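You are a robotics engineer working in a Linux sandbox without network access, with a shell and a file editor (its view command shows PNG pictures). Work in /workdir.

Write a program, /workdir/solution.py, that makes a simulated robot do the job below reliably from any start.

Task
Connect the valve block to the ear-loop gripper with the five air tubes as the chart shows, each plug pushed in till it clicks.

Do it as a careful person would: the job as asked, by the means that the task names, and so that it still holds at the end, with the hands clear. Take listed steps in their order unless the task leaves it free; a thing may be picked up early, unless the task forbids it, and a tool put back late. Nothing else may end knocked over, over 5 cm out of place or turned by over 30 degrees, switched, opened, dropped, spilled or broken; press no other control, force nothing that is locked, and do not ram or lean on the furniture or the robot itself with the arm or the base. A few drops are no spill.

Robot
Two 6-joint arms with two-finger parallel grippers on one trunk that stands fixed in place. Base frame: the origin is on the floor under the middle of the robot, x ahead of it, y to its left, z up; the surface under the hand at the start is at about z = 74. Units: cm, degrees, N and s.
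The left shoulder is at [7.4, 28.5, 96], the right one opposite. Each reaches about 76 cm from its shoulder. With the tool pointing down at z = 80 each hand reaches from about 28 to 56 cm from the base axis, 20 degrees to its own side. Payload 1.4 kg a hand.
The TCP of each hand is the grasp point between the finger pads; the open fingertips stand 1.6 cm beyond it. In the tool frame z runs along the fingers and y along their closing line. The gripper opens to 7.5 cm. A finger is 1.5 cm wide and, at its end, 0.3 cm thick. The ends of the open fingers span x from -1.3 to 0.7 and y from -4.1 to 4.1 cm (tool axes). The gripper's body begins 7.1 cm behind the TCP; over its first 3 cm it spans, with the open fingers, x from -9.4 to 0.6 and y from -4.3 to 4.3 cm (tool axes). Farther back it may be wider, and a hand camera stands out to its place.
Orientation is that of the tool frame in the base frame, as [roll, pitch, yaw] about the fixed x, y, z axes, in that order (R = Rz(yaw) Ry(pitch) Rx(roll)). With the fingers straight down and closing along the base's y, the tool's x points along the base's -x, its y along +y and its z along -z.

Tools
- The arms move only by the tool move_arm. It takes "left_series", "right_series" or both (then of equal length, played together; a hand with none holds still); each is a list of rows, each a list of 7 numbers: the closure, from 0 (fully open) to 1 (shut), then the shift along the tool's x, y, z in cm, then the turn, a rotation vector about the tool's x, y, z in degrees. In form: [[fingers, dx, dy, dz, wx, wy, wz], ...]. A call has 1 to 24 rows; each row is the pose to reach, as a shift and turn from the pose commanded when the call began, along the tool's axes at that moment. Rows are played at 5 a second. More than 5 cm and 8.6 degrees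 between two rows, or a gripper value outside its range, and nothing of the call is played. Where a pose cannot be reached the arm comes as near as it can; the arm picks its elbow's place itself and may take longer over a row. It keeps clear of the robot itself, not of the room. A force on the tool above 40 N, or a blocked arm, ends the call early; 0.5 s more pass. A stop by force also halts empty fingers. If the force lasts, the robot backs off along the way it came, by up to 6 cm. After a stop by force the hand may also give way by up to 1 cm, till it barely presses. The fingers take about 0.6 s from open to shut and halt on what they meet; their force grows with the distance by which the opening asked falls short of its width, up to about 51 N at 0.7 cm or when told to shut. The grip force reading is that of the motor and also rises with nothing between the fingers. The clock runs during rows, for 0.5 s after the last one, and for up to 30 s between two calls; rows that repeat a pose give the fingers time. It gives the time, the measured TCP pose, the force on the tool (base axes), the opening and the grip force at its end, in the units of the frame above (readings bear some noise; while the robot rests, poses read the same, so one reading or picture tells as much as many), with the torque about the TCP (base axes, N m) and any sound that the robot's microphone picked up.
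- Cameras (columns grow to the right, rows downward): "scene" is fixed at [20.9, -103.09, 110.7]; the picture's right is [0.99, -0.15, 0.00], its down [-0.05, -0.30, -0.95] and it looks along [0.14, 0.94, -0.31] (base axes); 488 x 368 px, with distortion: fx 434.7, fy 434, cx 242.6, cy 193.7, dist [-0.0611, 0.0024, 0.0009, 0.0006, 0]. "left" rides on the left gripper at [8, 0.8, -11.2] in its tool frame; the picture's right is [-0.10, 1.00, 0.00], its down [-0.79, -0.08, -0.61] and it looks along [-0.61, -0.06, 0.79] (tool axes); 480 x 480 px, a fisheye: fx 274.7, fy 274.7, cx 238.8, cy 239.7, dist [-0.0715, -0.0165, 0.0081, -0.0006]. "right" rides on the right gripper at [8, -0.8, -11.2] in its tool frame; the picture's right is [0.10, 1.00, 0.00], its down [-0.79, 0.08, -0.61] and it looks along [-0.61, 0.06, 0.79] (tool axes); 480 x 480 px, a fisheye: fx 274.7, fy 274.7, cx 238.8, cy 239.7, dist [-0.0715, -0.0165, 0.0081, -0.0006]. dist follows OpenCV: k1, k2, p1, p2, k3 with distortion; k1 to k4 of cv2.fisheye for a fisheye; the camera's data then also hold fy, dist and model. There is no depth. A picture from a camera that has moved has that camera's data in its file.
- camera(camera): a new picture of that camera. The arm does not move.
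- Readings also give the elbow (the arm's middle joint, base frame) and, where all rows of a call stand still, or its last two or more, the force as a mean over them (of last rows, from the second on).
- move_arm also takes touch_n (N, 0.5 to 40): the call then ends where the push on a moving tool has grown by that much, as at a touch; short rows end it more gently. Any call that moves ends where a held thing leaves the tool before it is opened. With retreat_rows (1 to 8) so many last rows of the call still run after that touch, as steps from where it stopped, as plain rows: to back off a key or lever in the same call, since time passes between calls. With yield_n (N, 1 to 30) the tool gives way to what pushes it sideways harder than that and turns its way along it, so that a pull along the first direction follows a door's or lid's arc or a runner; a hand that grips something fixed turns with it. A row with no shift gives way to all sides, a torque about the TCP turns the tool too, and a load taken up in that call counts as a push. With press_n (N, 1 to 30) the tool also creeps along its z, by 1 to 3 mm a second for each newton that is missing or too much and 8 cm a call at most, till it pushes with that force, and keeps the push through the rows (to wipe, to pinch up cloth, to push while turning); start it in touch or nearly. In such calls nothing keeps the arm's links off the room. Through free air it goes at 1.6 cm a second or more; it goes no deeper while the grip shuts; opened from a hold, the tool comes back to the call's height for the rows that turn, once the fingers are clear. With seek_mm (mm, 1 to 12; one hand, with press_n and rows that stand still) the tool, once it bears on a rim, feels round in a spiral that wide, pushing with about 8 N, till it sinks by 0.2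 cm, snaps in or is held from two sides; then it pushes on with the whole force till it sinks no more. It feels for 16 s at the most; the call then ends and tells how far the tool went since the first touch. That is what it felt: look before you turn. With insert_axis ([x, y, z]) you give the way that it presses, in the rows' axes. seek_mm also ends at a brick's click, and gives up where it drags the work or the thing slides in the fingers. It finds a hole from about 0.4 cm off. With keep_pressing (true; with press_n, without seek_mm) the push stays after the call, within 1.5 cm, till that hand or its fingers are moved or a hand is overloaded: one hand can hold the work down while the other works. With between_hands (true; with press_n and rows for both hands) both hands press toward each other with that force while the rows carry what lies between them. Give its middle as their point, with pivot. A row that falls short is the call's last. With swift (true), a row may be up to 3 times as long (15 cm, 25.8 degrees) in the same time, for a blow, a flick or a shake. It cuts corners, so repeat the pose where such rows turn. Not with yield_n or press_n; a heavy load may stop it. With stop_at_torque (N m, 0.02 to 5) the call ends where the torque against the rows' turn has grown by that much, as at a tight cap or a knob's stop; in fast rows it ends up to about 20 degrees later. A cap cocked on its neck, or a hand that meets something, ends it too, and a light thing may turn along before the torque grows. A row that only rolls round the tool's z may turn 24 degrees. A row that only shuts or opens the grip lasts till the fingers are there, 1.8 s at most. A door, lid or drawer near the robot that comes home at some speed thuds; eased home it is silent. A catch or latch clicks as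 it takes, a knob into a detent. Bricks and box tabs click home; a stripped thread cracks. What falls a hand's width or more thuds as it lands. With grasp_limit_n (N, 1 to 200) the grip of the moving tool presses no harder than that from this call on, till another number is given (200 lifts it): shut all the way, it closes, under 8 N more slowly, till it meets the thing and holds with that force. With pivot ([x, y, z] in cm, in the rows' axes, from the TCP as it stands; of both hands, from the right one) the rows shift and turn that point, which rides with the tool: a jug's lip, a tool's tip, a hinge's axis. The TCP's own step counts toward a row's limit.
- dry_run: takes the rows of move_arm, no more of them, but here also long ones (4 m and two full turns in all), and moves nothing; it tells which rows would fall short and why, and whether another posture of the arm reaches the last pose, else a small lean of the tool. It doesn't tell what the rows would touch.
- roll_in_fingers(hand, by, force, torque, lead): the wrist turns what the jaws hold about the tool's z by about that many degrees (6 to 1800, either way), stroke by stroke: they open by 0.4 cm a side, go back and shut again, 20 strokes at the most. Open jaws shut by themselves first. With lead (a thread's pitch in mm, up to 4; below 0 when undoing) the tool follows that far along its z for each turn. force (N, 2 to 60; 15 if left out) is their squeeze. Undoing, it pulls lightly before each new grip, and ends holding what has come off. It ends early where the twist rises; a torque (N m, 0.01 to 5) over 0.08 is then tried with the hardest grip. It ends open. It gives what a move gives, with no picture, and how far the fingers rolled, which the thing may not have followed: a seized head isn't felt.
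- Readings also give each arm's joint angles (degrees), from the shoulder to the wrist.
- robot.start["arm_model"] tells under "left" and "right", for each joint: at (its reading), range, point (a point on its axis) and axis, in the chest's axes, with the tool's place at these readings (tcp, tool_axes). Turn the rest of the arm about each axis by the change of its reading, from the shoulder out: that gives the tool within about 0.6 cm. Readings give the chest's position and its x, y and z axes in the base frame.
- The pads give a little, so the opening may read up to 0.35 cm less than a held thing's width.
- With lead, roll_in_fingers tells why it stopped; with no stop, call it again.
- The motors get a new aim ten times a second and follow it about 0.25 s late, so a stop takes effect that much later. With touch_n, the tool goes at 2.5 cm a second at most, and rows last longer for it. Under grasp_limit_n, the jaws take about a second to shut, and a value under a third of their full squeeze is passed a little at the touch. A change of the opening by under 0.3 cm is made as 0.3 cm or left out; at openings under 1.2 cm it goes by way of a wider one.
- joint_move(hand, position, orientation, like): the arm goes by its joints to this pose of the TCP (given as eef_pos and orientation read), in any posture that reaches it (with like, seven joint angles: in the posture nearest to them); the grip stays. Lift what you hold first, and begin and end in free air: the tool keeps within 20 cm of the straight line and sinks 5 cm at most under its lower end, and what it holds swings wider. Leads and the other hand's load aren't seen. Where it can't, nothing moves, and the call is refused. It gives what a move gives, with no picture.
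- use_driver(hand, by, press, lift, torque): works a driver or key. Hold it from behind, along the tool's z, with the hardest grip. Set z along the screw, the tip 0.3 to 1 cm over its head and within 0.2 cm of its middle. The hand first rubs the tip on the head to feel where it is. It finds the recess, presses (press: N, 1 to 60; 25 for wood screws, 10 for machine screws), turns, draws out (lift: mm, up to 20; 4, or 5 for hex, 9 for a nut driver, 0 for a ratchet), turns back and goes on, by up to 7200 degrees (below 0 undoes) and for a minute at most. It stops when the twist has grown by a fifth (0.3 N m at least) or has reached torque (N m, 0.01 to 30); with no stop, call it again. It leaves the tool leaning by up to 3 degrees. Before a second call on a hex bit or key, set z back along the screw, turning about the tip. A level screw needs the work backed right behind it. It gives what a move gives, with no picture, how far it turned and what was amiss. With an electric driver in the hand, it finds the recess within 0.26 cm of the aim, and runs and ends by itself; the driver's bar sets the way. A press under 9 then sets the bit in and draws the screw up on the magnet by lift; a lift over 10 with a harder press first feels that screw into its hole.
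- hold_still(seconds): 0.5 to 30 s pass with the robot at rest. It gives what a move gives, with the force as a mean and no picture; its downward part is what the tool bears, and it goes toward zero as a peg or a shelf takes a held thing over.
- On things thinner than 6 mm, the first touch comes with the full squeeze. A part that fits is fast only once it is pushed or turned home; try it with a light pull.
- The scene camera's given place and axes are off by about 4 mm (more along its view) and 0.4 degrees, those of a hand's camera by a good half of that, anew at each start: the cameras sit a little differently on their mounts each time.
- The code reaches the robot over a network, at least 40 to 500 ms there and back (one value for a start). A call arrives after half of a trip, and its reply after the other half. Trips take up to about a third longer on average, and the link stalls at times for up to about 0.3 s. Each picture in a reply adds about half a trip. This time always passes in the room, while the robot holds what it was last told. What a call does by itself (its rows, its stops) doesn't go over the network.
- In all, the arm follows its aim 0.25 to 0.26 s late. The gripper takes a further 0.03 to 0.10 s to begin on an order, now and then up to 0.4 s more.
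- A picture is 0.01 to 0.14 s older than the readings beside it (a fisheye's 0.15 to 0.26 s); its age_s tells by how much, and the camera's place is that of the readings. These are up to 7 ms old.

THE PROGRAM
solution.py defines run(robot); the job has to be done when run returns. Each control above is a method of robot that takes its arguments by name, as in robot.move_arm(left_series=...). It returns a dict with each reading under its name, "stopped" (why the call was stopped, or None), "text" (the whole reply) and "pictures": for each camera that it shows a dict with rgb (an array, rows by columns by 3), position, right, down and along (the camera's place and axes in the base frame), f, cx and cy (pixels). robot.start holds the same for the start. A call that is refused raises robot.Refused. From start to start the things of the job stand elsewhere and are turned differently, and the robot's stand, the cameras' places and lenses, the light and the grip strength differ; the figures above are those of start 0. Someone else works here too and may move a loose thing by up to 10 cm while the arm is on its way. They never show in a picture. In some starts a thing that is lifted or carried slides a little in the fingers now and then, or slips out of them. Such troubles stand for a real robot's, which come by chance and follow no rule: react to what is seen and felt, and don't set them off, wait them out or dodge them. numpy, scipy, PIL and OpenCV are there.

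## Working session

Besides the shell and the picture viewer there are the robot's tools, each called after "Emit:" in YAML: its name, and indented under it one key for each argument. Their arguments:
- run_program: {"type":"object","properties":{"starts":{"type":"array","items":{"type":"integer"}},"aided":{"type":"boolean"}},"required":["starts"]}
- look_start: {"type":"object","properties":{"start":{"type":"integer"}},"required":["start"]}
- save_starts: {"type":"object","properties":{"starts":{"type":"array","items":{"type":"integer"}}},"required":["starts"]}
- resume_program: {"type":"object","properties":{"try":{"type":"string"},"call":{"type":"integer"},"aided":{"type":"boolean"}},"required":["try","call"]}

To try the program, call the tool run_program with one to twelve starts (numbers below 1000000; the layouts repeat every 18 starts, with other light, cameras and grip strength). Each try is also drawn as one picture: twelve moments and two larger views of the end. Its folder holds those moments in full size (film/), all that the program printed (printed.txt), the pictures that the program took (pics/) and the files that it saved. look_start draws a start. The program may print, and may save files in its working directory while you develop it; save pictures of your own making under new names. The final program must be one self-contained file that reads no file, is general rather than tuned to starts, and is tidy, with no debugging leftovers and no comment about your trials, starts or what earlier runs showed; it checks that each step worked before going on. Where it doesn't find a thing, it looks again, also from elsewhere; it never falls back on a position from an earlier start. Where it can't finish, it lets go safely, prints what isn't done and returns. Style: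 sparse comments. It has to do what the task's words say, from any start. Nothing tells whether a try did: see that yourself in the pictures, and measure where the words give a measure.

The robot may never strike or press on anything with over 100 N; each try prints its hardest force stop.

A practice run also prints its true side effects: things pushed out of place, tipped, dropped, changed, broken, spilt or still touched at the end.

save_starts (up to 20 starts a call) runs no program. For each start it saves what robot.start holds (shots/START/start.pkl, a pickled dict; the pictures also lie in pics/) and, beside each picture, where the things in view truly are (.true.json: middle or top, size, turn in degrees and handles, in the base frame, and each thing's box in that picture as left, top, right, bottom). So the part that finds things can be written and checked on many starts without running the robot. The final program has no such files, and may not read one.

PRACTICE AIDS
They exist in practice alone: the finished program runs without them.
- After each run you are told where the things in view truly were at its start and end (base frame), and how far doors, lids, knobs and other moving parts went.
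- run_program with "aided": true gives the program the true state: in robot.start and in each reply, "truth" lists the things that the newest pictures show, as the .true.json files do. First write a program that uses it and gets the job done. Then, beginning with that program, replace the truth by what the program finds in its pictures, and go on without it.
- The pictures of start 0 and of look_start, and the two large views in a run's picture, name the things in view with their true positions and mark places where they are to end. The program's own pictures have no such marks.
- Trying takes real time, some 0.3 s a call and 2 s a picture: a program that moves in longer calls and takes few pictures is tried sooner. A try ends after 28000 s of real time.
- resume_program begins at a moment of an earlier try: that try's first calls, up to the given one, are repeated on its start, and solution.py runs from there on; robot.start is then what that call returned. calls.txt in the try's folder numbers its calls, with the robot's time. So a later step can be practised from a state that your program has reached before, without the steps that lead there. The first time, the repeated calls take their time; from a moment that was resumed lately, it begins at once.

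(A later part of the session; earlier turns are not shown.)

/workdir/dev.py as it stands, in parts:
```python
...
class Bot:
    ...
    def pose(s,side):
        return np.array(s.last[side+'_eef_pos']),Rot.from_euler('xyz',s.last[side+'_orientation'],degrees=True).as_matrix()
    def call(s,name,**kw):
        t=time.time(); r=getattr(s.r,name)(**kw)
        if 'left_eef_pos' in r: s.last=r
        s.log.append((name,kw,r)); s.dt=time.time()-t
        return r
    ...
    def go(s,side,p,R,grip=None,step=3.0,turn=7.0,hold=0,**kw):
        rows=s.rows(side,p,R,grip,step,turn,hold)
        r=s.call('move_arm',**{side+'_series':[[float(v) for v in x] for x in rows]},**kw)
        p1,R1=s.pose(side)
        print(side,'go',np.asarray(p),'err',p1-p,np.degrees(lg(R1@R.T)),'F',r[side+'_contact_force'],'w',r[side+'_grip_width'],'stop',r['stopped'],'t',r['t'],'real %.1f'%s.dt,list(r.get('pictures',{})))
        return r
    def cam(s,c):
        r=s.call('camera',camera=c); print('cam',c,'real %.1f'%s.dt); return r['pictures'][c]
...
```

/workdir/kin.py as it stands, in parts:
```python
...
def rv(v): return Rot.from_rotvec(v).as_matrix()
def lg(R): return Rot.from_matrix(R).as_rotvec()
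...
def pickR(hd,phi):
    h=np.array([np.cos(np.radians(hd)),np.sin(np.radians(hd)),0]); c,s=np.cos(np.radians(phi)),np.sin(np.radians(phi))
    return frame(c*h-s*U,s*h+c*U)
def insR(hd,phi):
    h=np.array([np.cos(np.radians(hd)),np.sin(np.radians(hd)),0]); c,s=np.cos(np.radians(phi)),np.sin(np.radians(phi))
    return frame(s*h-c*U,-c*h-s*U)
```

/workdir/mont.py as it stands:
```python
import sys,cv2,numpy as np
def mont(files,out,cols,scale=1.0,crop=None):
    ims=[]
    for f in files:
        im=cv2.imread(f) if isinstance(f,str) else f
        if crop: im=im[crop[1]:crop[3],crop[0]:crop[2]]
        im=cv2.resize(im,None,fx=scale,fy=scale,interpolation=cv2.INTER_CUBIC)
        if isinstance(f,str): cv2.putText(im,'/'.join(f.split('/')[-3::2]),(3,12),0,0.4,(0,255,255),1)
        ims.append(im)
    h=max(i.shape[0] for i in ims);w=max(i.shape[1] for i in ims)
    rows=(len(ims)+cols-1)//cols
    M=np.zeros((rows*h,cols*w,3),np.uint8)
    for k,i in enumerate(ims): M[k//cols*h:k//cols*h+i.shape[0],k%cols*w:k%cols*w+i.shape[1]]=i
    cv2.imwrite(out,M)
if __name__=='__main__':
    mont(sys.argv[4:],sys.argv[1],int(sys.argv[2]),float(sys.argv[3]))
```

View /workdir/v/a.png

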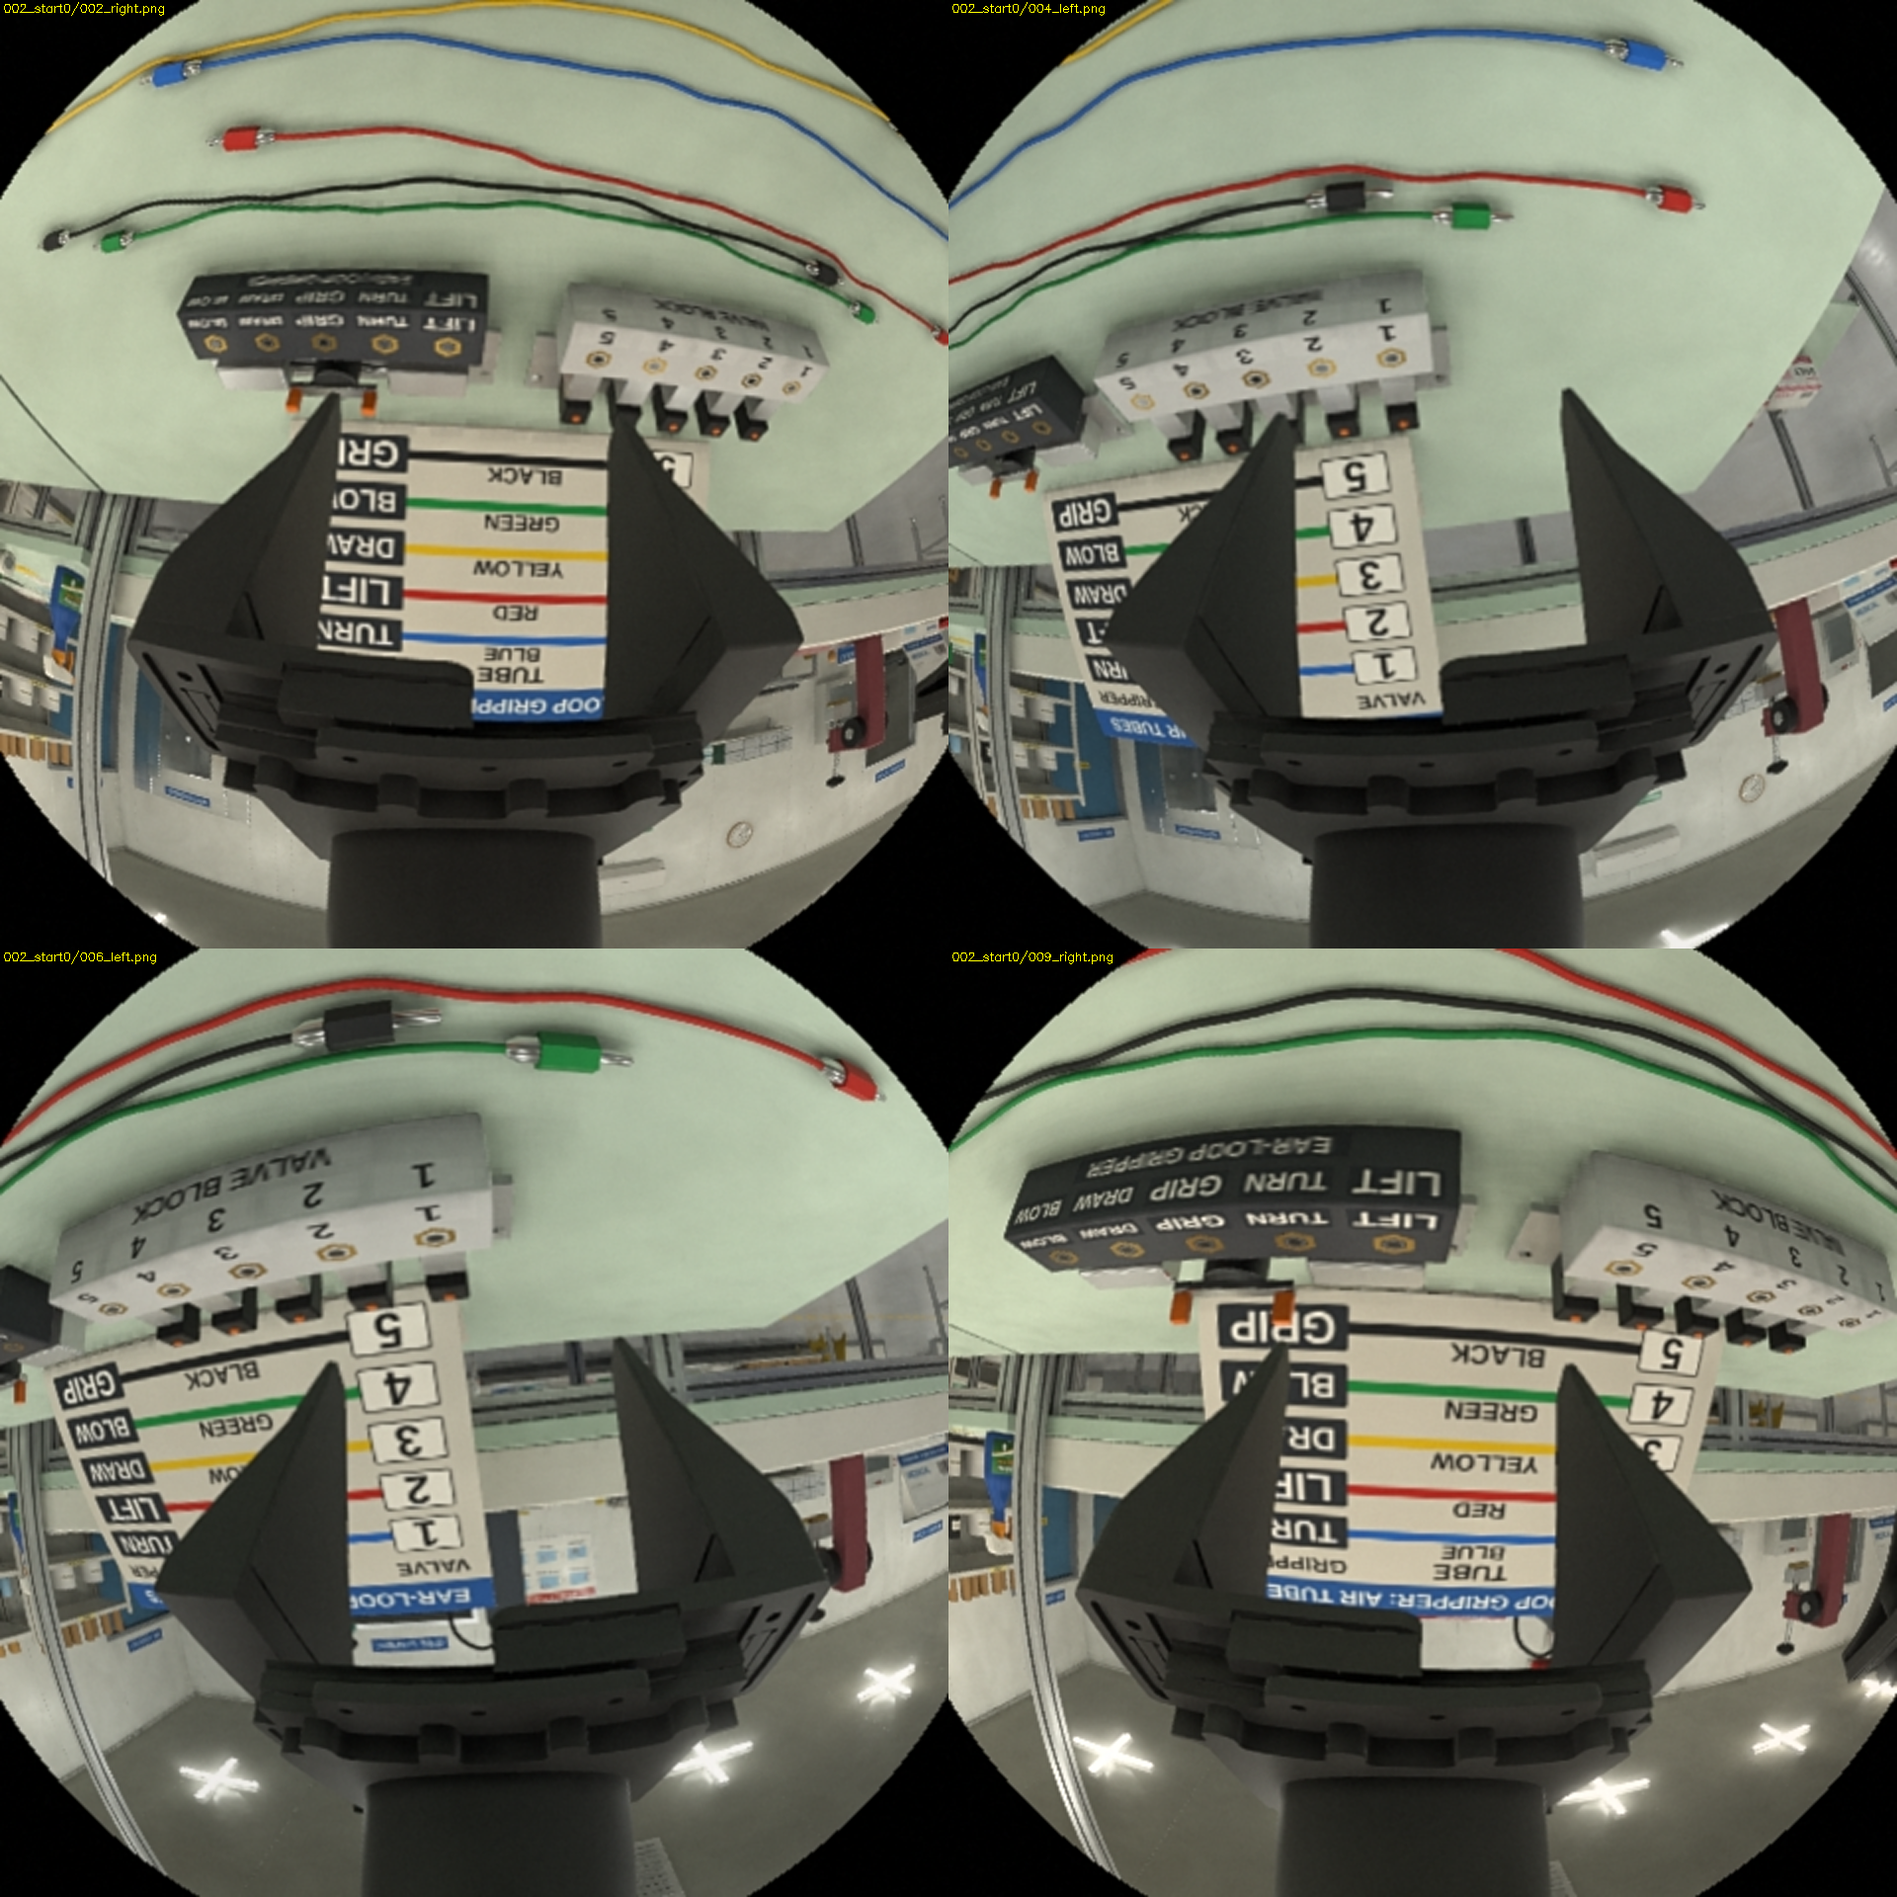

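View /workdir/v/b.png

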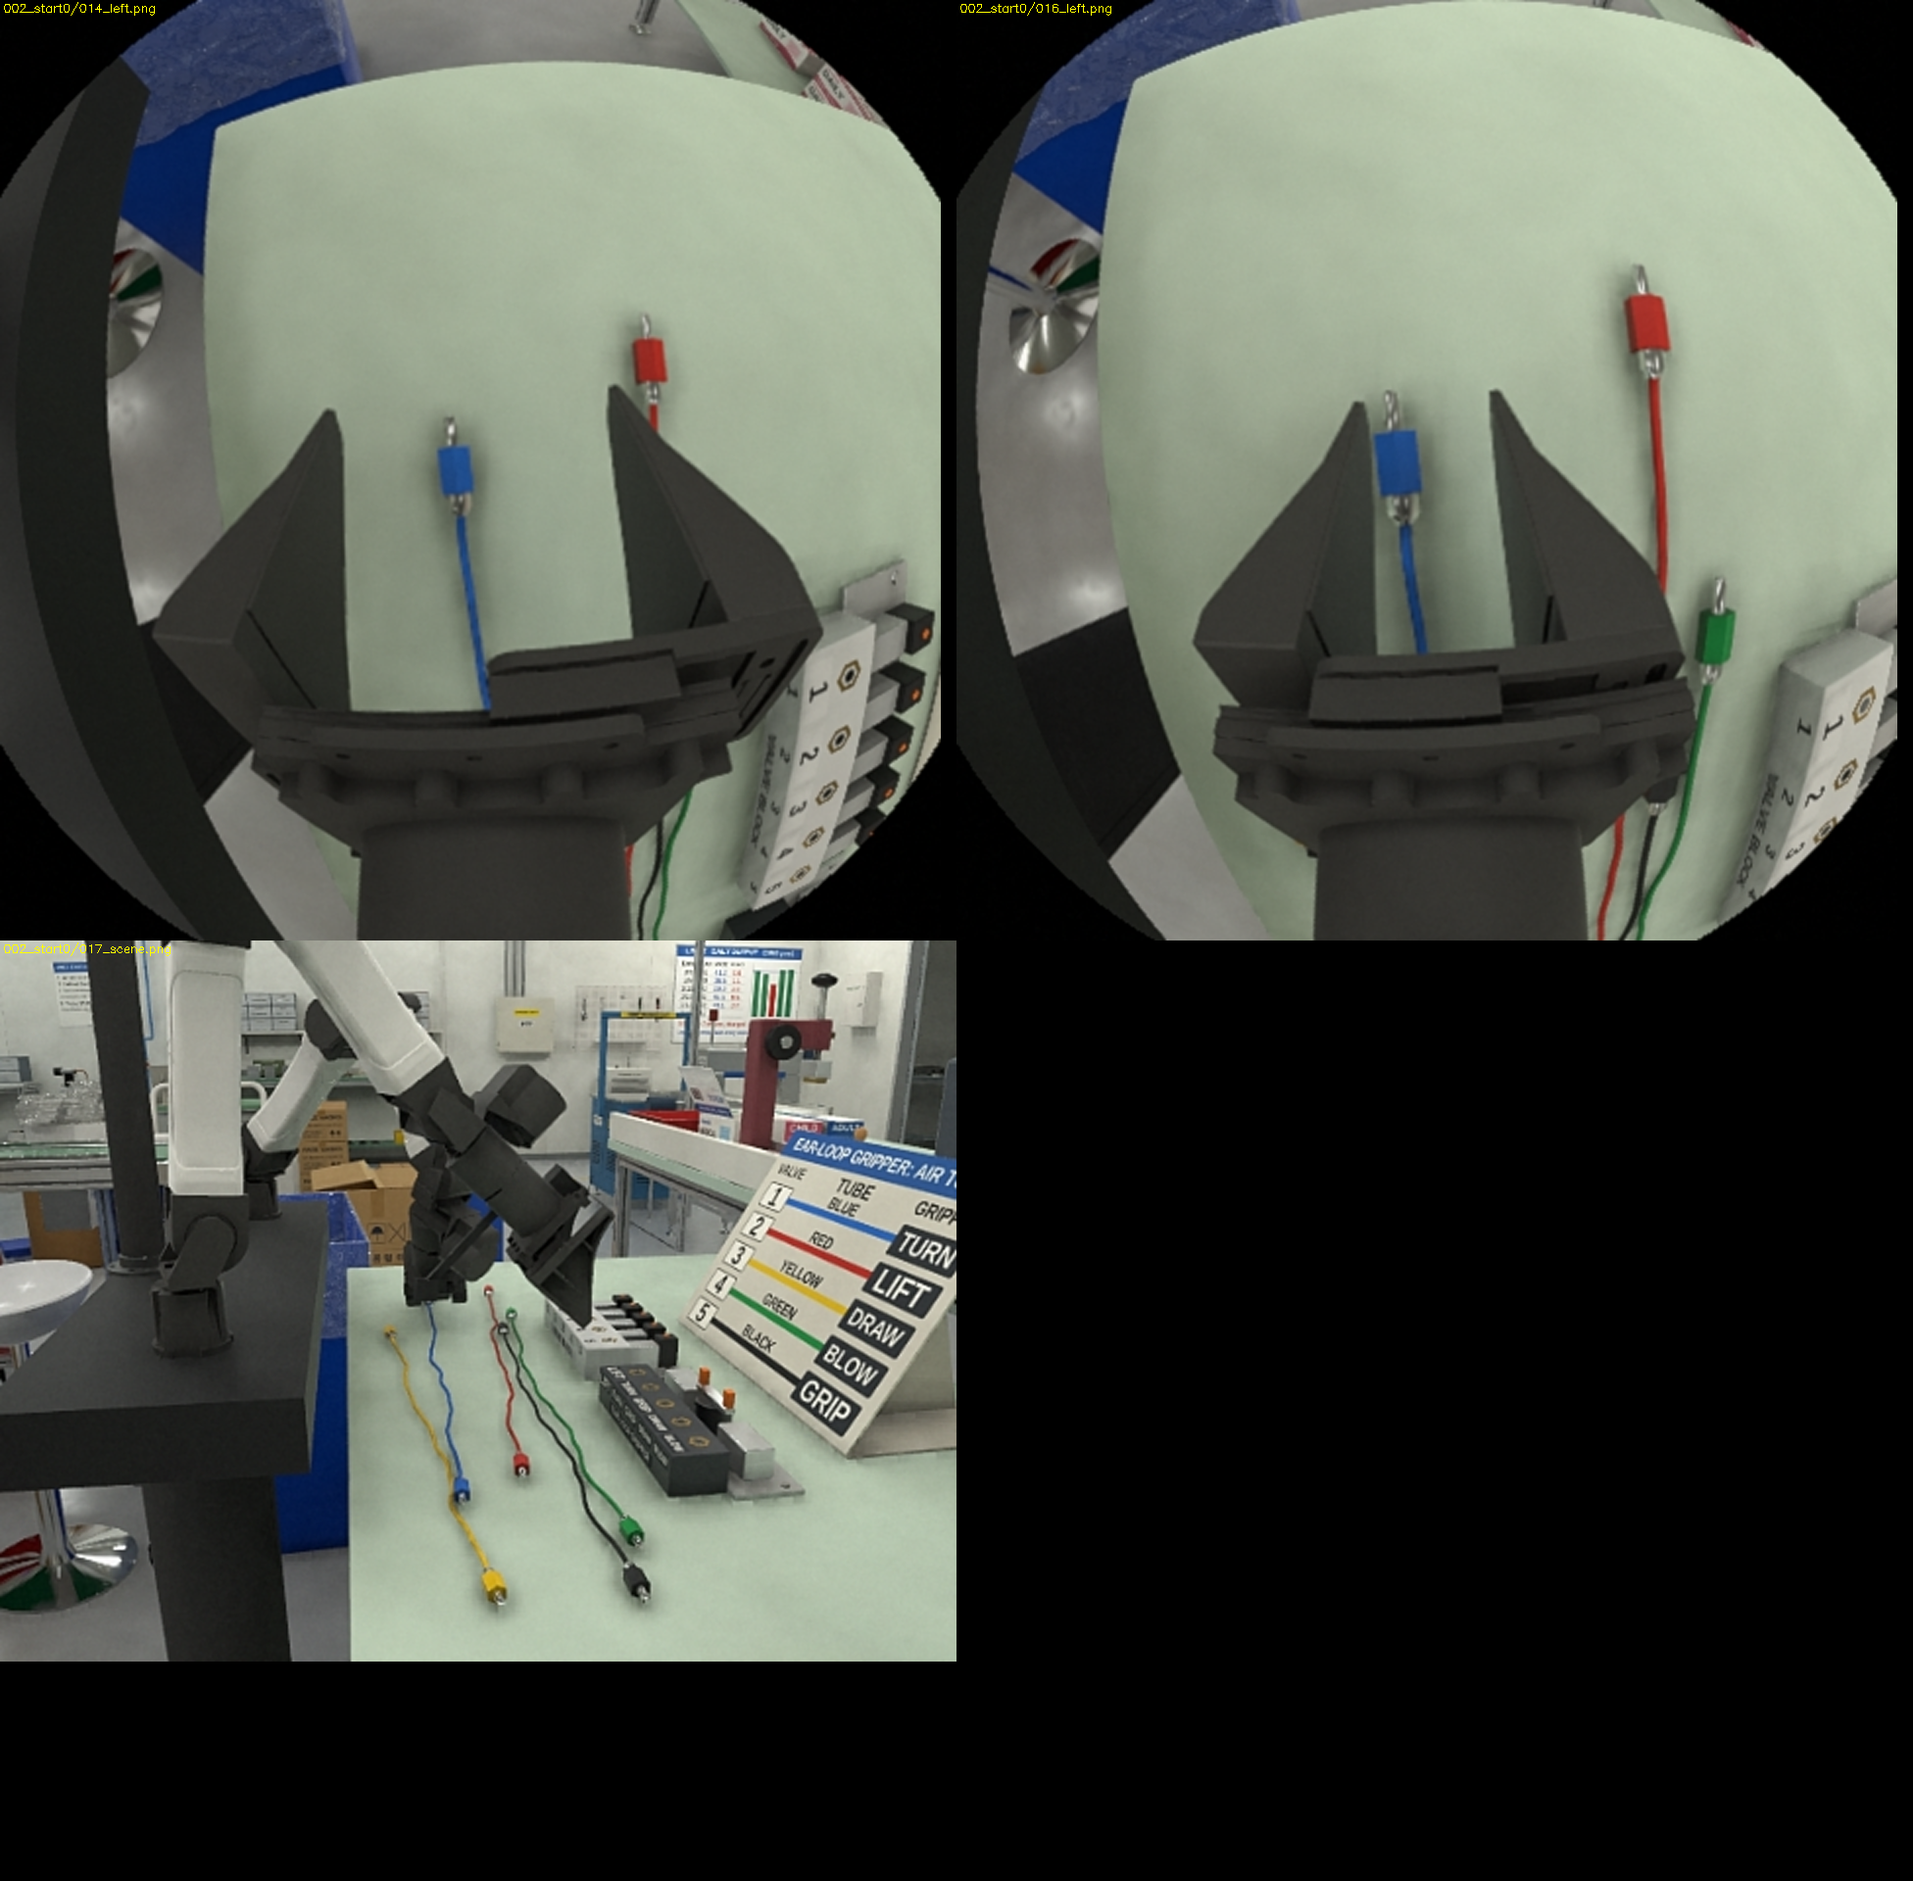

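```bash
cd /workdir; cat > cam.py <<'E'
import numpy as np, cv2, json, pickle
from kin import *
class Cam:
    def __init__(s,p):
        s.d=p; s.rgb=p.get('rgb'); s.p=np.array(p['position'],float)
        M=np.c_[p['right'],p['down'],p['along']]; u,_,v=np.linalg.svd(M); s.R=u@v
        s.f=np.array([p['f'],p.get('fy',p['f'])]); s.c=np.array([p['cx'],p['cy']]); s.k=np.array(p['dist']); s.fish=p['model']=='fisheye'
    def moved(s,x):
        import copy; c=copy.copy(s); c.p=s.p+x[:3]; c.R=rv(x[3:6])@s.R; return c
    def proj(s,P):
        X=(np.asarray(P,float)-s.p)@s.R; k=s.k
        if s.fish:
            r=np.hypot(X[...,0],X[...,1])+1e-9; t=np.arctan2(r,X[...,2]); t2=t*t
            d=t*(1+t2*(k[0]+t2*(k[1]+t2*(k[2]+t2*k[3]))))/r
            return X[...,:2]*d[...,None]*s.f+s.c
        x=X[...,0]/X[...,2];y=X[...,1]/X[...,2];r2=x*x+y*y;g=1+r2*(k[0]+r2*(k[1]+r2*k[4]))
        return np.stack([x*g+2*k[2]*x*y+k[3]*(r2+2*x*x),y*g+k[2]*(r2+2*y*y)+2*k[3]*x*y],-1)*s.f+s.c
    def ray(s,uv):
        m=(np.asarray(uv,float)-s.c)/s.f; k=s.k
        if s.fish:
            r=np.hypot(m[...,0],m[...,1])+1e-9; t=r.copy()
            for _ in range(12):
                t2=t*t; t=r/(1+t2*(k[0]+t2*(k[1]+t2*(k[2]+t2*k[3]))))
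            X=np.concatenate([m*(np.sin(t)/r)[...,None],np.cos(t)[...,None]],-1)
        else:
            n=cv2.undistortPoints(m.reshape(-1,1,2),np.eye(3),k).reshape(m.shape)
            X=np.concatenate([n,np.ones(n.shape[:-1]+(1,))],-1); X/=np.linalg.norm(X,axis=-1,keepdims=True)
        return X@s.R.T
    def hit(s,uv,z):
        r=s.ray(uv); return s.p+r*((z-s.p[2])/r[...,2])[...,None]
    def sample(s,P,img=None,interp=cv2.INTER_LINEAR):
        uv=s.proj(P).astype(np.float32)
        return cv2.remap(s.rgb if img is None else img,uv[...,0],uv[...,1],interp)
    def ortho(s,x0,x1,y0,y1,z,res,img=None):
        X,Y=np.meshgrid(np.arange(x1,x0,-res),np.arange(y1,y0,-res),indexing='ij')
        return s.sample(np.stack([X,Y,X*0+z],-1),img,cv2.INTER_CUBIC)
def load(png):
    d=json.load(open(png[:-4]+'.json')); d['rgb']=cv2.imread(png)[...,::-1].copy(); return Cam(d)
def save(f,rgb): cv2.imwrite(f,np.ascontiguousarray(rgb[...,::-1]))
E
cat > geo1.py <<'E'
from cam import *
from scipy.optimize import least_squares
np.set_printoptions(precision=2,suppress=True,linewidth=200)
def cmask(rgb,c):
    h=cv2.cvtColor(rgb,cv2.COLOR_RGB2HSV).astype(int); H,S,V=h[...,0],h[...,1],h[...,2]
    return {'blue':(abs(H-108)<10)&(S>130),'red':((H<8)|(H>170))&(S>130),'yellow':(abs(H-24)<8)&(S>130),'green':(abs(H-70)<15)&(S>110),'black':(V<75)&(S<90)}[c]
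def plugs(s):
    T={}
    for c in ('scene','left','right'):
        for t in json.load(open(f'shots/{s}/pics/000_{c}.true.json'))['things']:
            if 'plug' in t['name']: T[(t['name'].split()[0],tuple(t['centre']))]=t
    return list(T)
def calib(c,PL):
    O=[]
    for col,P in PL:
        if col=='black': continue
        m=cv2.morphologyEx(cmask(c.rgb,col).astype(np.uint8),cv2.MORPH_OPEN,np.ones((5,5)))
        n,l,st,ce=cv2.connectedComponentsWithStats(m)
        if n<2: continue
        u=c.proj(P); d=np.linalg.norm(ce[1:]-u,axis=1); i=d.argmin()
        if d[i]<25 and st[i+1,4]<500: O.append((P,ce[i+1]))
    P=np.array([o[0] for o in O]);u=np.array([o[1] for o in O])
    f=lambda x:np.r_[(c.moved(x).proj(P)-u).ravel(),x[:3]/1.0,x[3:]/0.08]
    r=least_squares(f,np.zeros(6),loss='soft_l1'); return r.x,np.abs(r.fun[:-6]).mean(),len(O)
if __name__=='__main__':
  for s in range(18):
    PL=plugs(s)
    for cn in ('left','right','scene'):
        c=load(f'shots/{s}/pics/000_{cn}.png'); x,e,n=calib(c,PL); print(s,cn,x[:3],np.degrees(x[3:]),round(e,2),n,end=' | ')
    print()
E
python3 geo1.py
python3 - <<'E'
from cam import *
from mont import mont
R='runs/002_start0/pics/'
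a=cv2.imread(R+'016_left.png')[180:290,180:290]; b=cv2.imread(R+'006_left.png')[100:190,140:260]; c=cv2.imread(R+'009_right.png')[100:190,140:260]
mont([a,b,c],'v/a.png',3,5)
c=load('shots/0/pics/000_scene.png')
for u in [(471,703),(471,818),(502,400)]:
    r=c.ray(np.array(u)/3); print([ (c.p+r*(y-c.p[1])/r[1]).round(1) for y in (-50,-45,-40,40,45,50)])
c=load('shots/2/pics/000_scene.png')
for u in [(1250-976,290),(1250-976,338)]:
    r=c.ray(np.array(u)); print([ (c.p+r*(y-c.p[1])/r[1]).round(1) for y in (-50,-45,-40)])
E
```

```text
0 left [ 0.2   0.11 -0.95] [ 3.46 -2.98  0.01] 0.24 5 | 0 right [-0.09 -0.3  -0.29] [ 0.09 -0.67 -1.55] 0.17 5 | 0 scene [ 0.11 -0.78  0.3 ] [-0.36  0.35  0.44] 0.32 4 | 
1 left [-0.73 -0.74 -0.53] [ 0.53 -2.48  2.91] 0.24 5 | 1 right [-0.08  0.14  0.13] [ 2.7   0.41 -5.97] 0.08 4 | 1 scene [-0.05 -0.06  0.3 ] [-0.13  0.38  0.15] 0.25 5 | 
2 left [ 0.03  0.57 -0.47] [ 0.13 -1.    0.23] 0.14 5 | 2 right [-0.25 -0.26  0.09] [ 0.04 -0.85 -0.07] 0.21 5 | 2 scene [ 0.07 -0.12 -0.39] [-0.67  0.49 -0.01] 0.17 4 | 
3 left [-0.1   0.16 -0.14] [0.03 0.16 2.49] 0.28 4 | 3 right [-0.45 -0.08  0.06] [-0.34 -1.26 -0.93] 0.27 6 | 3 scene [ 0.12  0.34 -0.23] [-0.42  0.07 -0.11] 0.12 4 | 
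4 left [-0.29 -0.12 -0.34] [-0.03 -2.1   1.25] 0.22 5 | 4 right [-0.18  0.08 -0.4 ] [-0.06 -1.25 -1.66] 0.25 7 | 4 scene [-0.1   0.1   0.09] [ 0.55  0.27 -0.  ] 0.1 4 | 
5 left [-1.03 -0.47 -0.69] [-2.02 -3.18 -0.52] 0.23 8 | 5 right [-0.18  0.87 -0.29] [ 1.12 -0.91 -5.64] 0.27 7 | 5 scene [-0.19 -0.46  0.29] [-0.33 -0.66 -0.48] 0.19 4 | 
6 left [ 0.29 -0.03 -0.56] [ 5.21 -0.82  1.17] 0.25 7 | 6 right [-0.35  0.01  0.26] [-0.56 -0.25 -0.5 ] 0.14 4 | 6 scene [-0.02 -0.04 -0.05] [-0.42 -0.08  0.16] 0.15 4 | 
7 left [-0.31  0.31 -0.7 ] [ 1.08 -2.19 -1.62] 0.38 7 | 7 right [-0.49  0.2   0.41] [-0.05  0.73 -3.14] 0.18 5 | 7 scene [ 0.16  0.08 -0.13] [-0.85 -0.21 -0.3 ] 0.15 4 | 
8 left [-0.25  0.54 -0.1 ] [ 0.96 -0.64  1.17] 0.32 5 | 8 right [-0.03 -1.35  0.21] [-0.3   1.21  3.69] 0.27 6 | 8 scene [-0.09 -0.54  0.49] [-0.45  0.2   0.06] 0.26 4 | 
9 left [ 0.79  0.72 -0.15] [1.46 3.27 2.06] 0.26 6 | 9 right [ 0.19 -0.08 -0.2 ] [-0.42 -0.93 -1.4 ] 0.16 4 | 9 scene [ 0.12  0.17 -0.13] [-0.72 -0.44  0.31] 0.21 4 | 
10 left [-0.19  0.26 -0.6 ] [-1.16 -1.03  0.27] 0.22 6 | 10 right [-0.31  0.02 -0.26] [ 1.43 -2.08 -1.45] 0.26 6 | 10 scene [-0.01  0.    0.06] [ 0.69  0.21 -1.63] 0.34 2 | 
11 left [ 0.62  0.86 -0.24] [ 1.42  0.17 -5.11] 0.37 4 | 11 right [0.19 0.1  0.08] [-2.63 -0.86  1.86] 0.22 6 | 11 scene [-0.38 -0.21  0.05] [-0.59 -0.52 -0.23] 0.22 4 | 
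12 left [-0.35 -0.74 -0.32] [-1.11 -1.73  3.65] 0.24 7 | 12 right [ 0.18  0.41 -0.06] [-1.89  0.85 -2.5 ] 0.23 5 | 12 scene [ 0.03  0.12 -0.15] [0.59 0.17 0.07] 0.13 4 | 
13 left [-0.8  -0.62 -0.55] [ 0.52 -2.64  1.91] 0.27 5 | 13 right [-0.16  0.1   0.44] [ 1.02 -1.07 -1.93] 0.2 5 | 13 scene [-0.24 -0.29  0.03] [0.01 0.43 0.25] 0.29 4 | 
14 left [ 0.12  0.01 -0.2 ] [ 0.16 -0.3  -1.32] 0.14 6 | 14 right [-0.08 -0.37  0.19] [-1.88  0.27  1.  ] 0.18 4 | 14 scene [ 0.01 -0.   -0.09] [-0.21 -0.35 -0.34] 0.09 4 | 
15 left [ 0.25 -0.07 -0.64] [ 0.27 -2.14 -1.68] 0.11 4 | 15 right [-0.66  0.39 -0.36] [-0.6  -2.91 -2.05] 0.24 7 | 15 scene [-0.14  0.17  0.04] [-0.69 -0.1   0.03] 0.25 4 | 
16 left [-0.58  0.27 -0.12] [ 0.9  -1.91  0.85] 0.25 4 | 16 right [-0.05 -0.08  0.38] [ 0.05  0.93 -0.85] 0.19 4 | 16 scene [-0.04 -0.1   0.01] [-0.26  0.02  0.01] 0.11 4 | 
17 left [-0.07  0.3   0.01] [0.39 0.3  2.39] 0.4 5 | 17 right [ 0.06 -0.76 -0.49] [1.32 0.02 1.46] 0.2 7 | 17 scene [-0.52  0.12 -0.05] [-0.12  0.1   0.05] 0.18 4 | 
[array([ 17.6, -50. ,  88.4]), array([ 17.3, -45. ,  86.3]), array([ 17. , -40. ,  84.2]), array([12.1, 40. , 50.6]), array([11.8, 45. , 48.5]), array([11.5, 50. , 46.4])]
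[array([ 17.3, -50. ,  82.8]), array([ 16.9, -45. ,  80.2]), array([ 16.6, -40. ,  77.6]), array([11.2, 40. , 35.6]), array([10.8, 45. , 33. ]), array([10.5, 50. , 30.3])]
[array([ 19.6, -50. , 101.6]), array([ 19.5, -45. , 100.7]), array([ 19.4, -40. ,  99.8]), array([17.5, 40. , 86.1]), array([17.4, 45. , 85.2]), array([17.3, 50. , 84.4])]
[array([ 11.5, -50. ,  91.4]), array([ 15.2, -45. ,  87.9]), array([ 18.8, -40. ,  84.4])]
[array([ 11.7, -50. ,  86.3]), array([ 15.3, -45. ,  81.9]), array([ 19. , -40. ,  77.5])]
```

View /workdir/v/a.png

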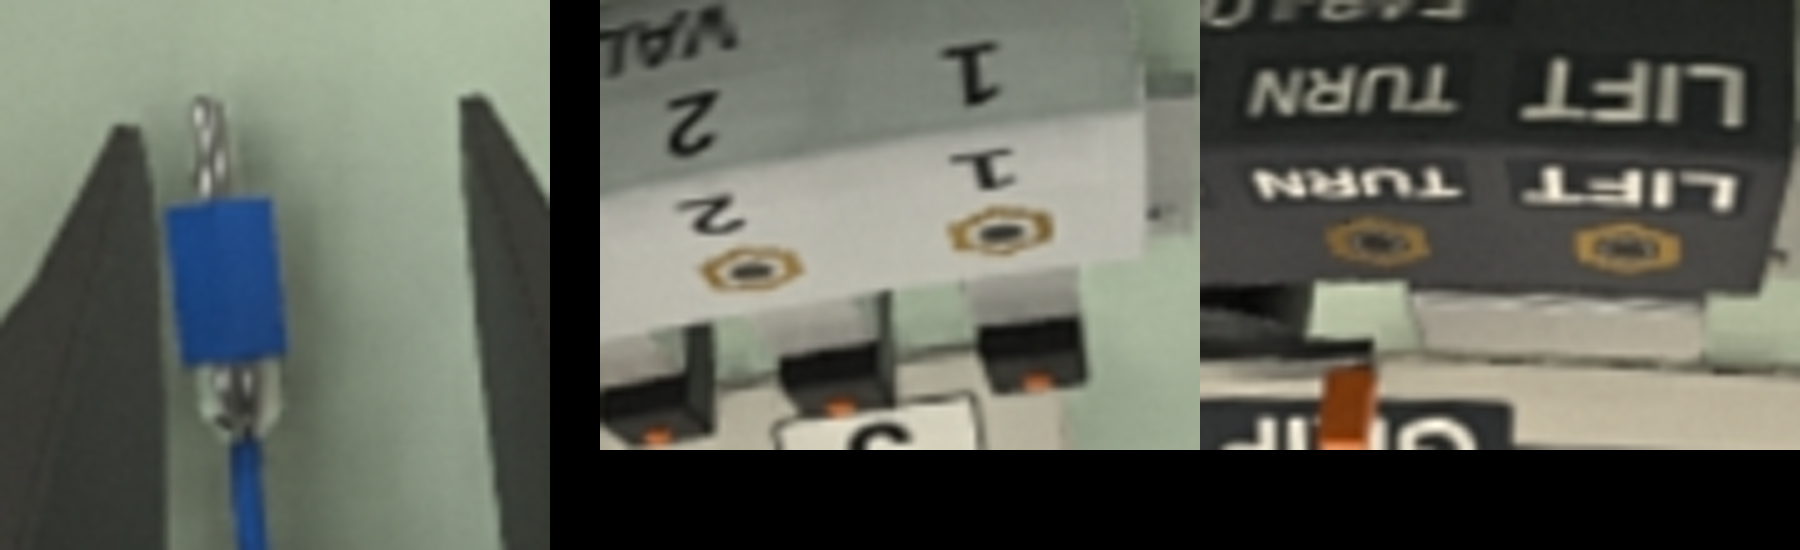

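```bash
cd /workdir; cat > geo2.py <<'E'
from geo1 import *
# hand-marked corners and ports in three views of start 0 (2x pictures), bundle-adjusted with the plugs' true places
R='runs/002_start0/pics/'
PL=plugs(0)
cams={}
for n in ('002_right','004_left','000_left','000_right','000_scene'):
    c=load(R+n+'.png'); x,e,k=calib(c,PL); print(n,x[:3],np.degrees(x[3:]),e,k); cams[n]=c.moved(x)
ims=[]
for z in (77.4,78.0,78.6):
    o=[cams[n].ortho(44,62,-36,14,z,0.05) for n in ('002_right','004_left','000_scene')]
    ims.append(np.dstack([cv2.cvtColor(i,cv2.COLOR_RGB2GRAY) for i in o]))
ims.append(cams['002_right'].ortho(44,62,-36,14,78,0.05))
save('v/a.png',np.vstack(ims))
E
python3 geo2.py
```

```text
002_right [-0.   -0.17 -0.35] [ 0.53 -0.69 -1.5 ] 0.4086416630787994 5
004_left [ 0.15  0.21 -0.48] [ 2.44 -2.5   0.99] 0.19887250656082736 3
000_left [ 0.2   0.11 -0.95] [ 3.46 -2.98  0.01] 0.24019072639528077 5
000_right [-0.09 -0.3  -0.29] [ 0.09 -0.67 -1.55] 0.17395796825741172 5
000_scene [ 0.11 -0.78  0.3 ] [-0.36  0.35  0.44] 0.31590050764751965 4
```

View /workdir/v/a.png

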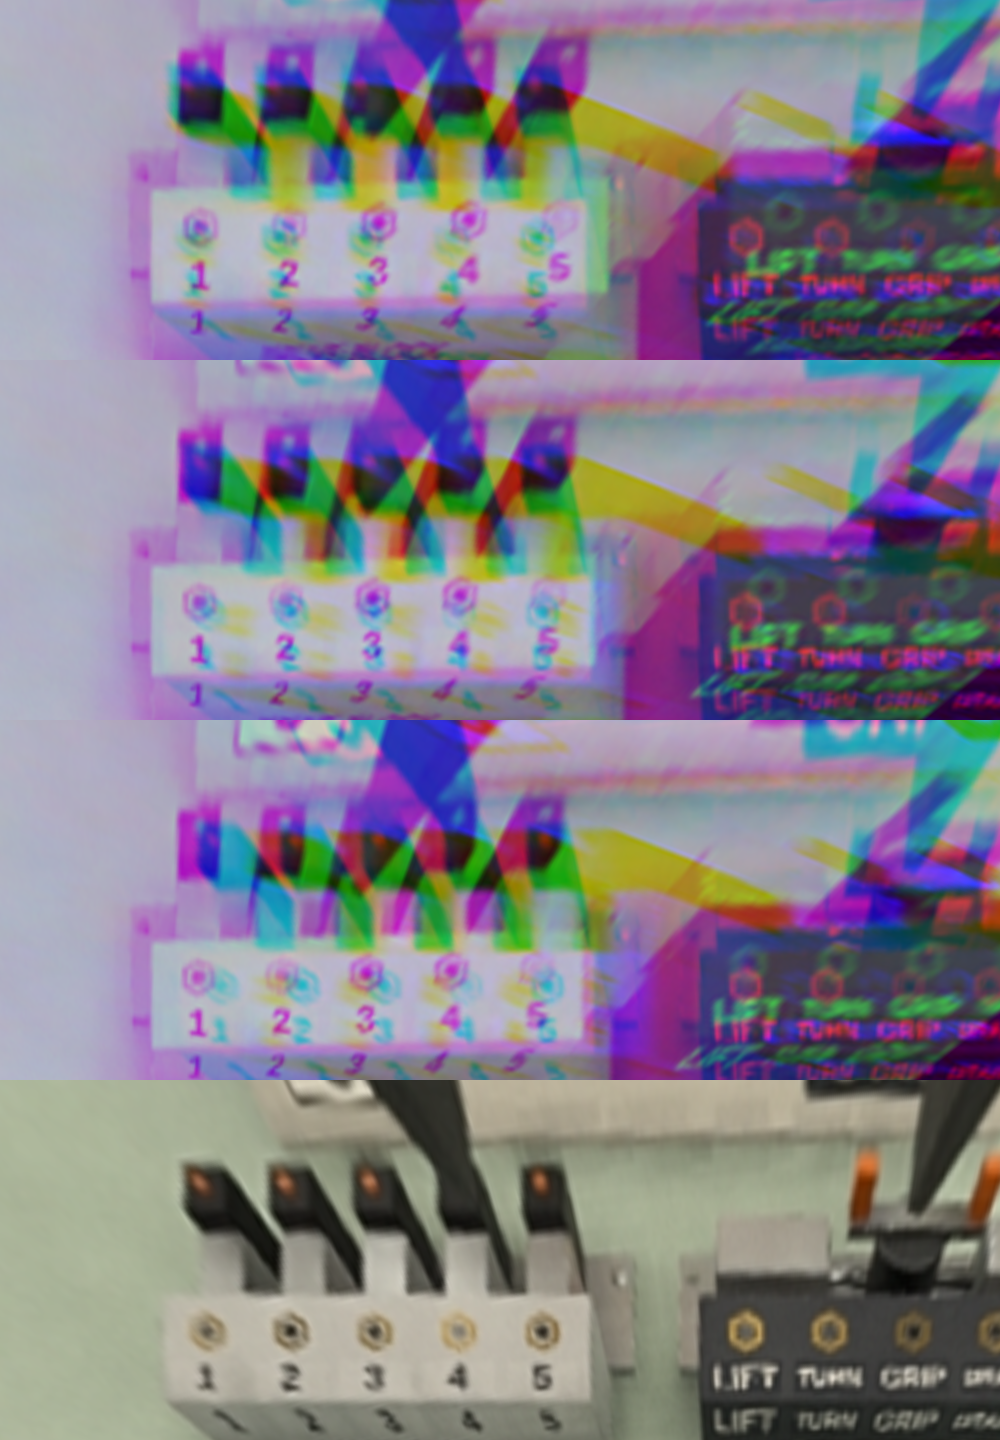

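```bash
cd /workdir; cat >> dev.py <<'E'
    def far(s,side,p,R,**kw):
        for _ in range(5):
            p0,R0=s.pose(side); f=max(np.linalg.norm(p-p0)/70,np.degrees(np.linalg.norm(lg(R0.T@R)))/165)
            if f<1: return s.go(side,p,R,**kw)
            s.go(side,p0+(p-p0)/2,R0@rv(lg(R0.T@R)/2))
    def shut(s,side,g,n=5,**kw):
        s.grip[side]=g; r=s.call('move_arm',**{side+'_series':[[g,0,0,0,0,0,0]]*n},**kw)
        print(side,'grip',r[side+'_grip_width'],r[side+'_grasp_force'],r[side+'_eef_pos'],r[side+'_contact_force'],r['stopped']); return r
    def truth(s,col):
        return [(t['centre'],t['yaw'],t['tilt']) for t in s.last.get('truth',[]) if t['name']==col+' plug']
E
cat > solution.py <<'E'
import sys; sys.path.insert(0,'/workdir')
from dev import *
from cam import *
from geo1 import cmask
def blob(c,col,near):
    m=cv2.morphologyEx(cmask(c.rgb,col).astype(np.uint8),cv2.MORPH_OPEN,np.ones((11,11)))
    n,l,st,ce=cv2.connectedComponentsWithStats(m)
    i=np.linalg.norm(ce[1:]-c.proj(near),axis=1).argmin()+1
    (cx,cy),(w,h),a=cv2.minAreaRect(np.argwhere(l==i)[:,::-1].astype(np.float32))
    print('blob',ce[i],w,h,a)
    return ce[i]
def run(robot):
    b=Bot(robot)
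    try:
        S='left'; R=pickR(87,55); P=np.array([31.1,17.9,74.7])
        G=np.array([-0.1,0,1.15])
        b.go(S,[31,18,90],insR(0,0))
        b.go(S,P-R@G+[0,0,4],R,grip=0.55)
        for k in range(2):
            c=Cam(b.cam(S)); P=c.hit(blob(c,'blue',P),74.7); print(P)
            b.go(S,P-R@G+[0,0,(2.0,1.5)[k]],R)
        for z in (1.0,0.5,0,-0.5,-1.0):
            r=b.go(S,P-R@G+[0,0,z],R,hold=2)
            if r['left_contact_force'][2]>9: break
        b.cam(S); print(b.truth('blue'))
        b.shut(S,1.0); b.cam(S); print(b.truth('blue'))
        p,_=b.pose(S)
        b.go(S,p+[0,0,10],R); b.cam(S); print(b.truth('blue'),b.last['left_grip_width'])
        b.far(S,np.array([45,3.7,88]),insR(0,55)); b.cam(S); print(b.truth('blue')); b.cam('scene')
        b.go(S,np.array([49.3,3.7,84]),insR(0,55)); b.cam(S); print(b.truth('blue'))
        b.far('right',np.array([45,-12,92]),pickR(80,35)); b.cam('right'); b.cam('scene')
    finally: b.save()
E
```

```text
(no output)
```

Emit:
run_program:
  starts: [0]
  aided: true

```text
start 0: the program ran to its end; ended at 29 s after 24 calls; force stops 0; side effects: air blue a is still touched; air blue tube is still touched; picture: runs/003_start0/film.png
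truly, at the start (base frame, cm): blue air tube middle [29.8, -10.8, 74.3]; blue plug middle [31.1, 17.9, 74.7], turned -3.0 degrees; blue plug middle [28.6, -39.6, 74.7], turned -4.0 degrees; red air tube middle [37.6, -7.2, 74.3]; red plug middle [40.7, 21.5, 74.7], turned -6.0 degrees; red plug middle [34.6, -35.8, 74.7], turned -6.0 degrees; yellow air tube middle [26.9, -24.8, 74.3]; yellow plug middle [24.7, 4.0, 74.7], turned 5.0 degrees; yellow plug middle [29.2, -53.5, 74.7], turned 4.0 degrees; green air tube middle [40.7, -19.3, 74.3]; green plug middle [42.1, 9.4, 74.7], turned -7.0 degrees; green plug middle [41.0, -48.1, 74.7], turned 1.0 degrees; black air tube middle [39.1, -25.6, 74.3]; black plug middle [39.7, 3.2, 74.7], turned -4.0 degrees; black plug middle [39.3, -54.4, 74.7], turned 0.0 degrees
truly, at the end (base frame, cm): blue air tube middle [43.7, -14.8, 80.1]; blue plug middle [50.1, 4.1, 82.8], turned 30.0 degrees; blue plug middle [29.1, -37.4, 74.8], turned 150.0 degrees; red air tube middle [37.6, -7.2, 74.3]; red plug middle [40.7, 21.5, 74.7], turned -6.0 degrees; red plug middle [34.6, -35.8, 74.7], turned -6.0 degrees; yellow air tube middle [26.9, -24.8, 74.3]; yellow plug middle [24.7, 4.0, 74.7], turned 5.0 degrees; yellow plug middle [29.2, -53.5, 74.7], turned 4.0 degrees; green air tube middle [40.7, -19.3, 74.3]; green plug middle [42.1, 9.4, 74.7], turned -7.0 degrees; green plug middle [41.0, -48.1, 74.7], turned 1.0 degrees; black air tube middle [39.1, -25.6, 74.3]; black plug middle [39.7, 3.2, 74.7], turned -4.0 degrees; black plug middle [39.3, -54.4, 74.7], turned 0.0 degrees; tube chart middle [74.5, -16.9, 87.3], turned -89.0 degrees
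left go [31 18 90] err [-0.08  0.44 -0.21] [0.4 0.1 0.3] F [3.7, -2.1, 0.7] w 7.5 stop None t 1.8 real 0.9 []
left go [31.07 17.32 79.7 ] err [ 0.15 -0.67  0.46] [-1.02 -0.36  0.22] F [0.2, -1.6, 0.9] w 3.34 stop None t 5.5 real 1.8 []
cam left real 1.0
blob [222.   218.51] 27.0 18.0 90.0
[29.83 17.31 74.7 ]
left go [29.8  16.73 77.7 ] err [0.12 0.08 0.08] [ 0.23  0.48 -0.75] F [-0.5, 2.6, 2.0] w 3.34 stop None t 6.6 real 0.5 []
cam left real 0.7
blob [240.74 217.51] 31.0 21.0 90.0
[29.98 17.45 74.7 ]
left go [29.95 16.87 77.2 ] err [ 0.01 -0.03  0.01] [ 0.09 -0.17  0.09] F [-0.3, 0.3, 1.2] w 3.34 stop None t 7.7 real 0.5 []
left go [29.95 16.87 76.7 ] err [-0.01  0.01  0.  ] [ 0.09 -0.17  0.09] F [-0.4, 0.6, 0.8] w 3.34 stop None t 8.9 real 0.7 []
left go [29.95 16.87 76.2 ] err [ 0.05 -0.    0.06] [-0.21 -0.15 -0.01] F [-0.4, 0.8, 2.3] w 3.34 stop None t 10.2 real 0.7 []
left go [29.95 16.87 75.7 ] err [-0.09  0.09 -0.01] [ 0.11  0.16 -0.09] F [-0.8, 0.2, 1.4] w 3.34 stop None t 11.5 real 0.6 []
left go [29.95 16.87 75.2 ] err [-0.16  0.16 -0.08] [ 0.42  0.39 -0.11] F [-1.0, 2.2, 2.8] w 3.34 stop None t 12.7 real 0.8 []
left go [29.95 16.87 74.7 ] err [-0.12  0.17  0.39] [0.53 0.46 0.05] F [-1.3, 2.2, 3.5] w 3.34 stop None t 14.0 real 0.7 []
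cam left real 0.7
[([31.1, 17.9, 74.7], -3.0, 90), ([28.6, -39.6, 74.7], -4.0, 90)]
left grip 1.47 51.2 [29.84, 16.91, 75.0] [-0.6, 0.9, 4.4] None
cam left real 0.8
[([31.1, 17.9, 74.7], -6.0, 90), ([28.6, -39.6, 74.8], -4.0, 90)]
left go [29.84 16.91 85.  ] err [ 0.12  0.14 -1.13] [ 0.1  -0.01  0.2 ] F [-0.5, -1.0, -1.9] w 1.47 stop None t 17.8 real 2.8 []
cam left real 1.2
[([31.0, 17.9, 83.4], -5.0, 90), ([28.7, -38.1, 74.8], -3.0, 90)] 1.47
left go [45.   3.7 88. ] err [-0.05  0.    1.34] [-0.56 -0.7   0.08] F [-1.2, 2.0, 1.4] w 1.46 stop None t 22.4 real 10.3 []
cam left real 1.2
[([46.3, 4.1, 88.4], 30.0, 5), ([29.1, -37.4, 74.8], 151.0, 90)]
cam scene real 0.9
left go [49.3  3.7 84. ] err [-0.5   0.19 -0.25] [ 0.17 -0.    0.25] F [-5.4, 3.8, 1.1] w 1.46 stop None t 24.1 real 2.8 []
cam left real 1.0
[([50.0, 4.1, 82.8], 30.0, 5), ([29.1, -37.4, 74.8], 151.0, 90)]
right go [ 45 -12  92] err [ 0.13 -0.35  0.19] [-0.49 -0.5  -0.32] F [4.6, -0.7, -0.9] w 7.5 stop None t 28.2 real 9.6 []
cam right real 1.4
cam scene real 1.0
```

```bash
cd /workdir; ls runs/003_start0/pics/*.png; python3 mont.py v/a.png 4 1 $(ls runs/003_start0/pics/*.png | tail -8)
```

```text
runs/003_start0/pics/000_left.png
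runs/003_start0/pics/000_right.png
runs/003_start0/pics/000_scene.png
runs/003_start0/pics/004_left.png
runs/003_start0/pics/006_left.png
runs/003_start0/pics/014_left.png
runs/003_start0/pics/016_left.png
runs/003_start0/pics/019_left.png
runs/003_start0/pics/021_left.png
runs/003_start0/pics/022_scene.png
runs/003_start0/pics/024_left.png
runs/003_start0/pics/027_right.png
runs/003_start0/pics/028_scene.png
```

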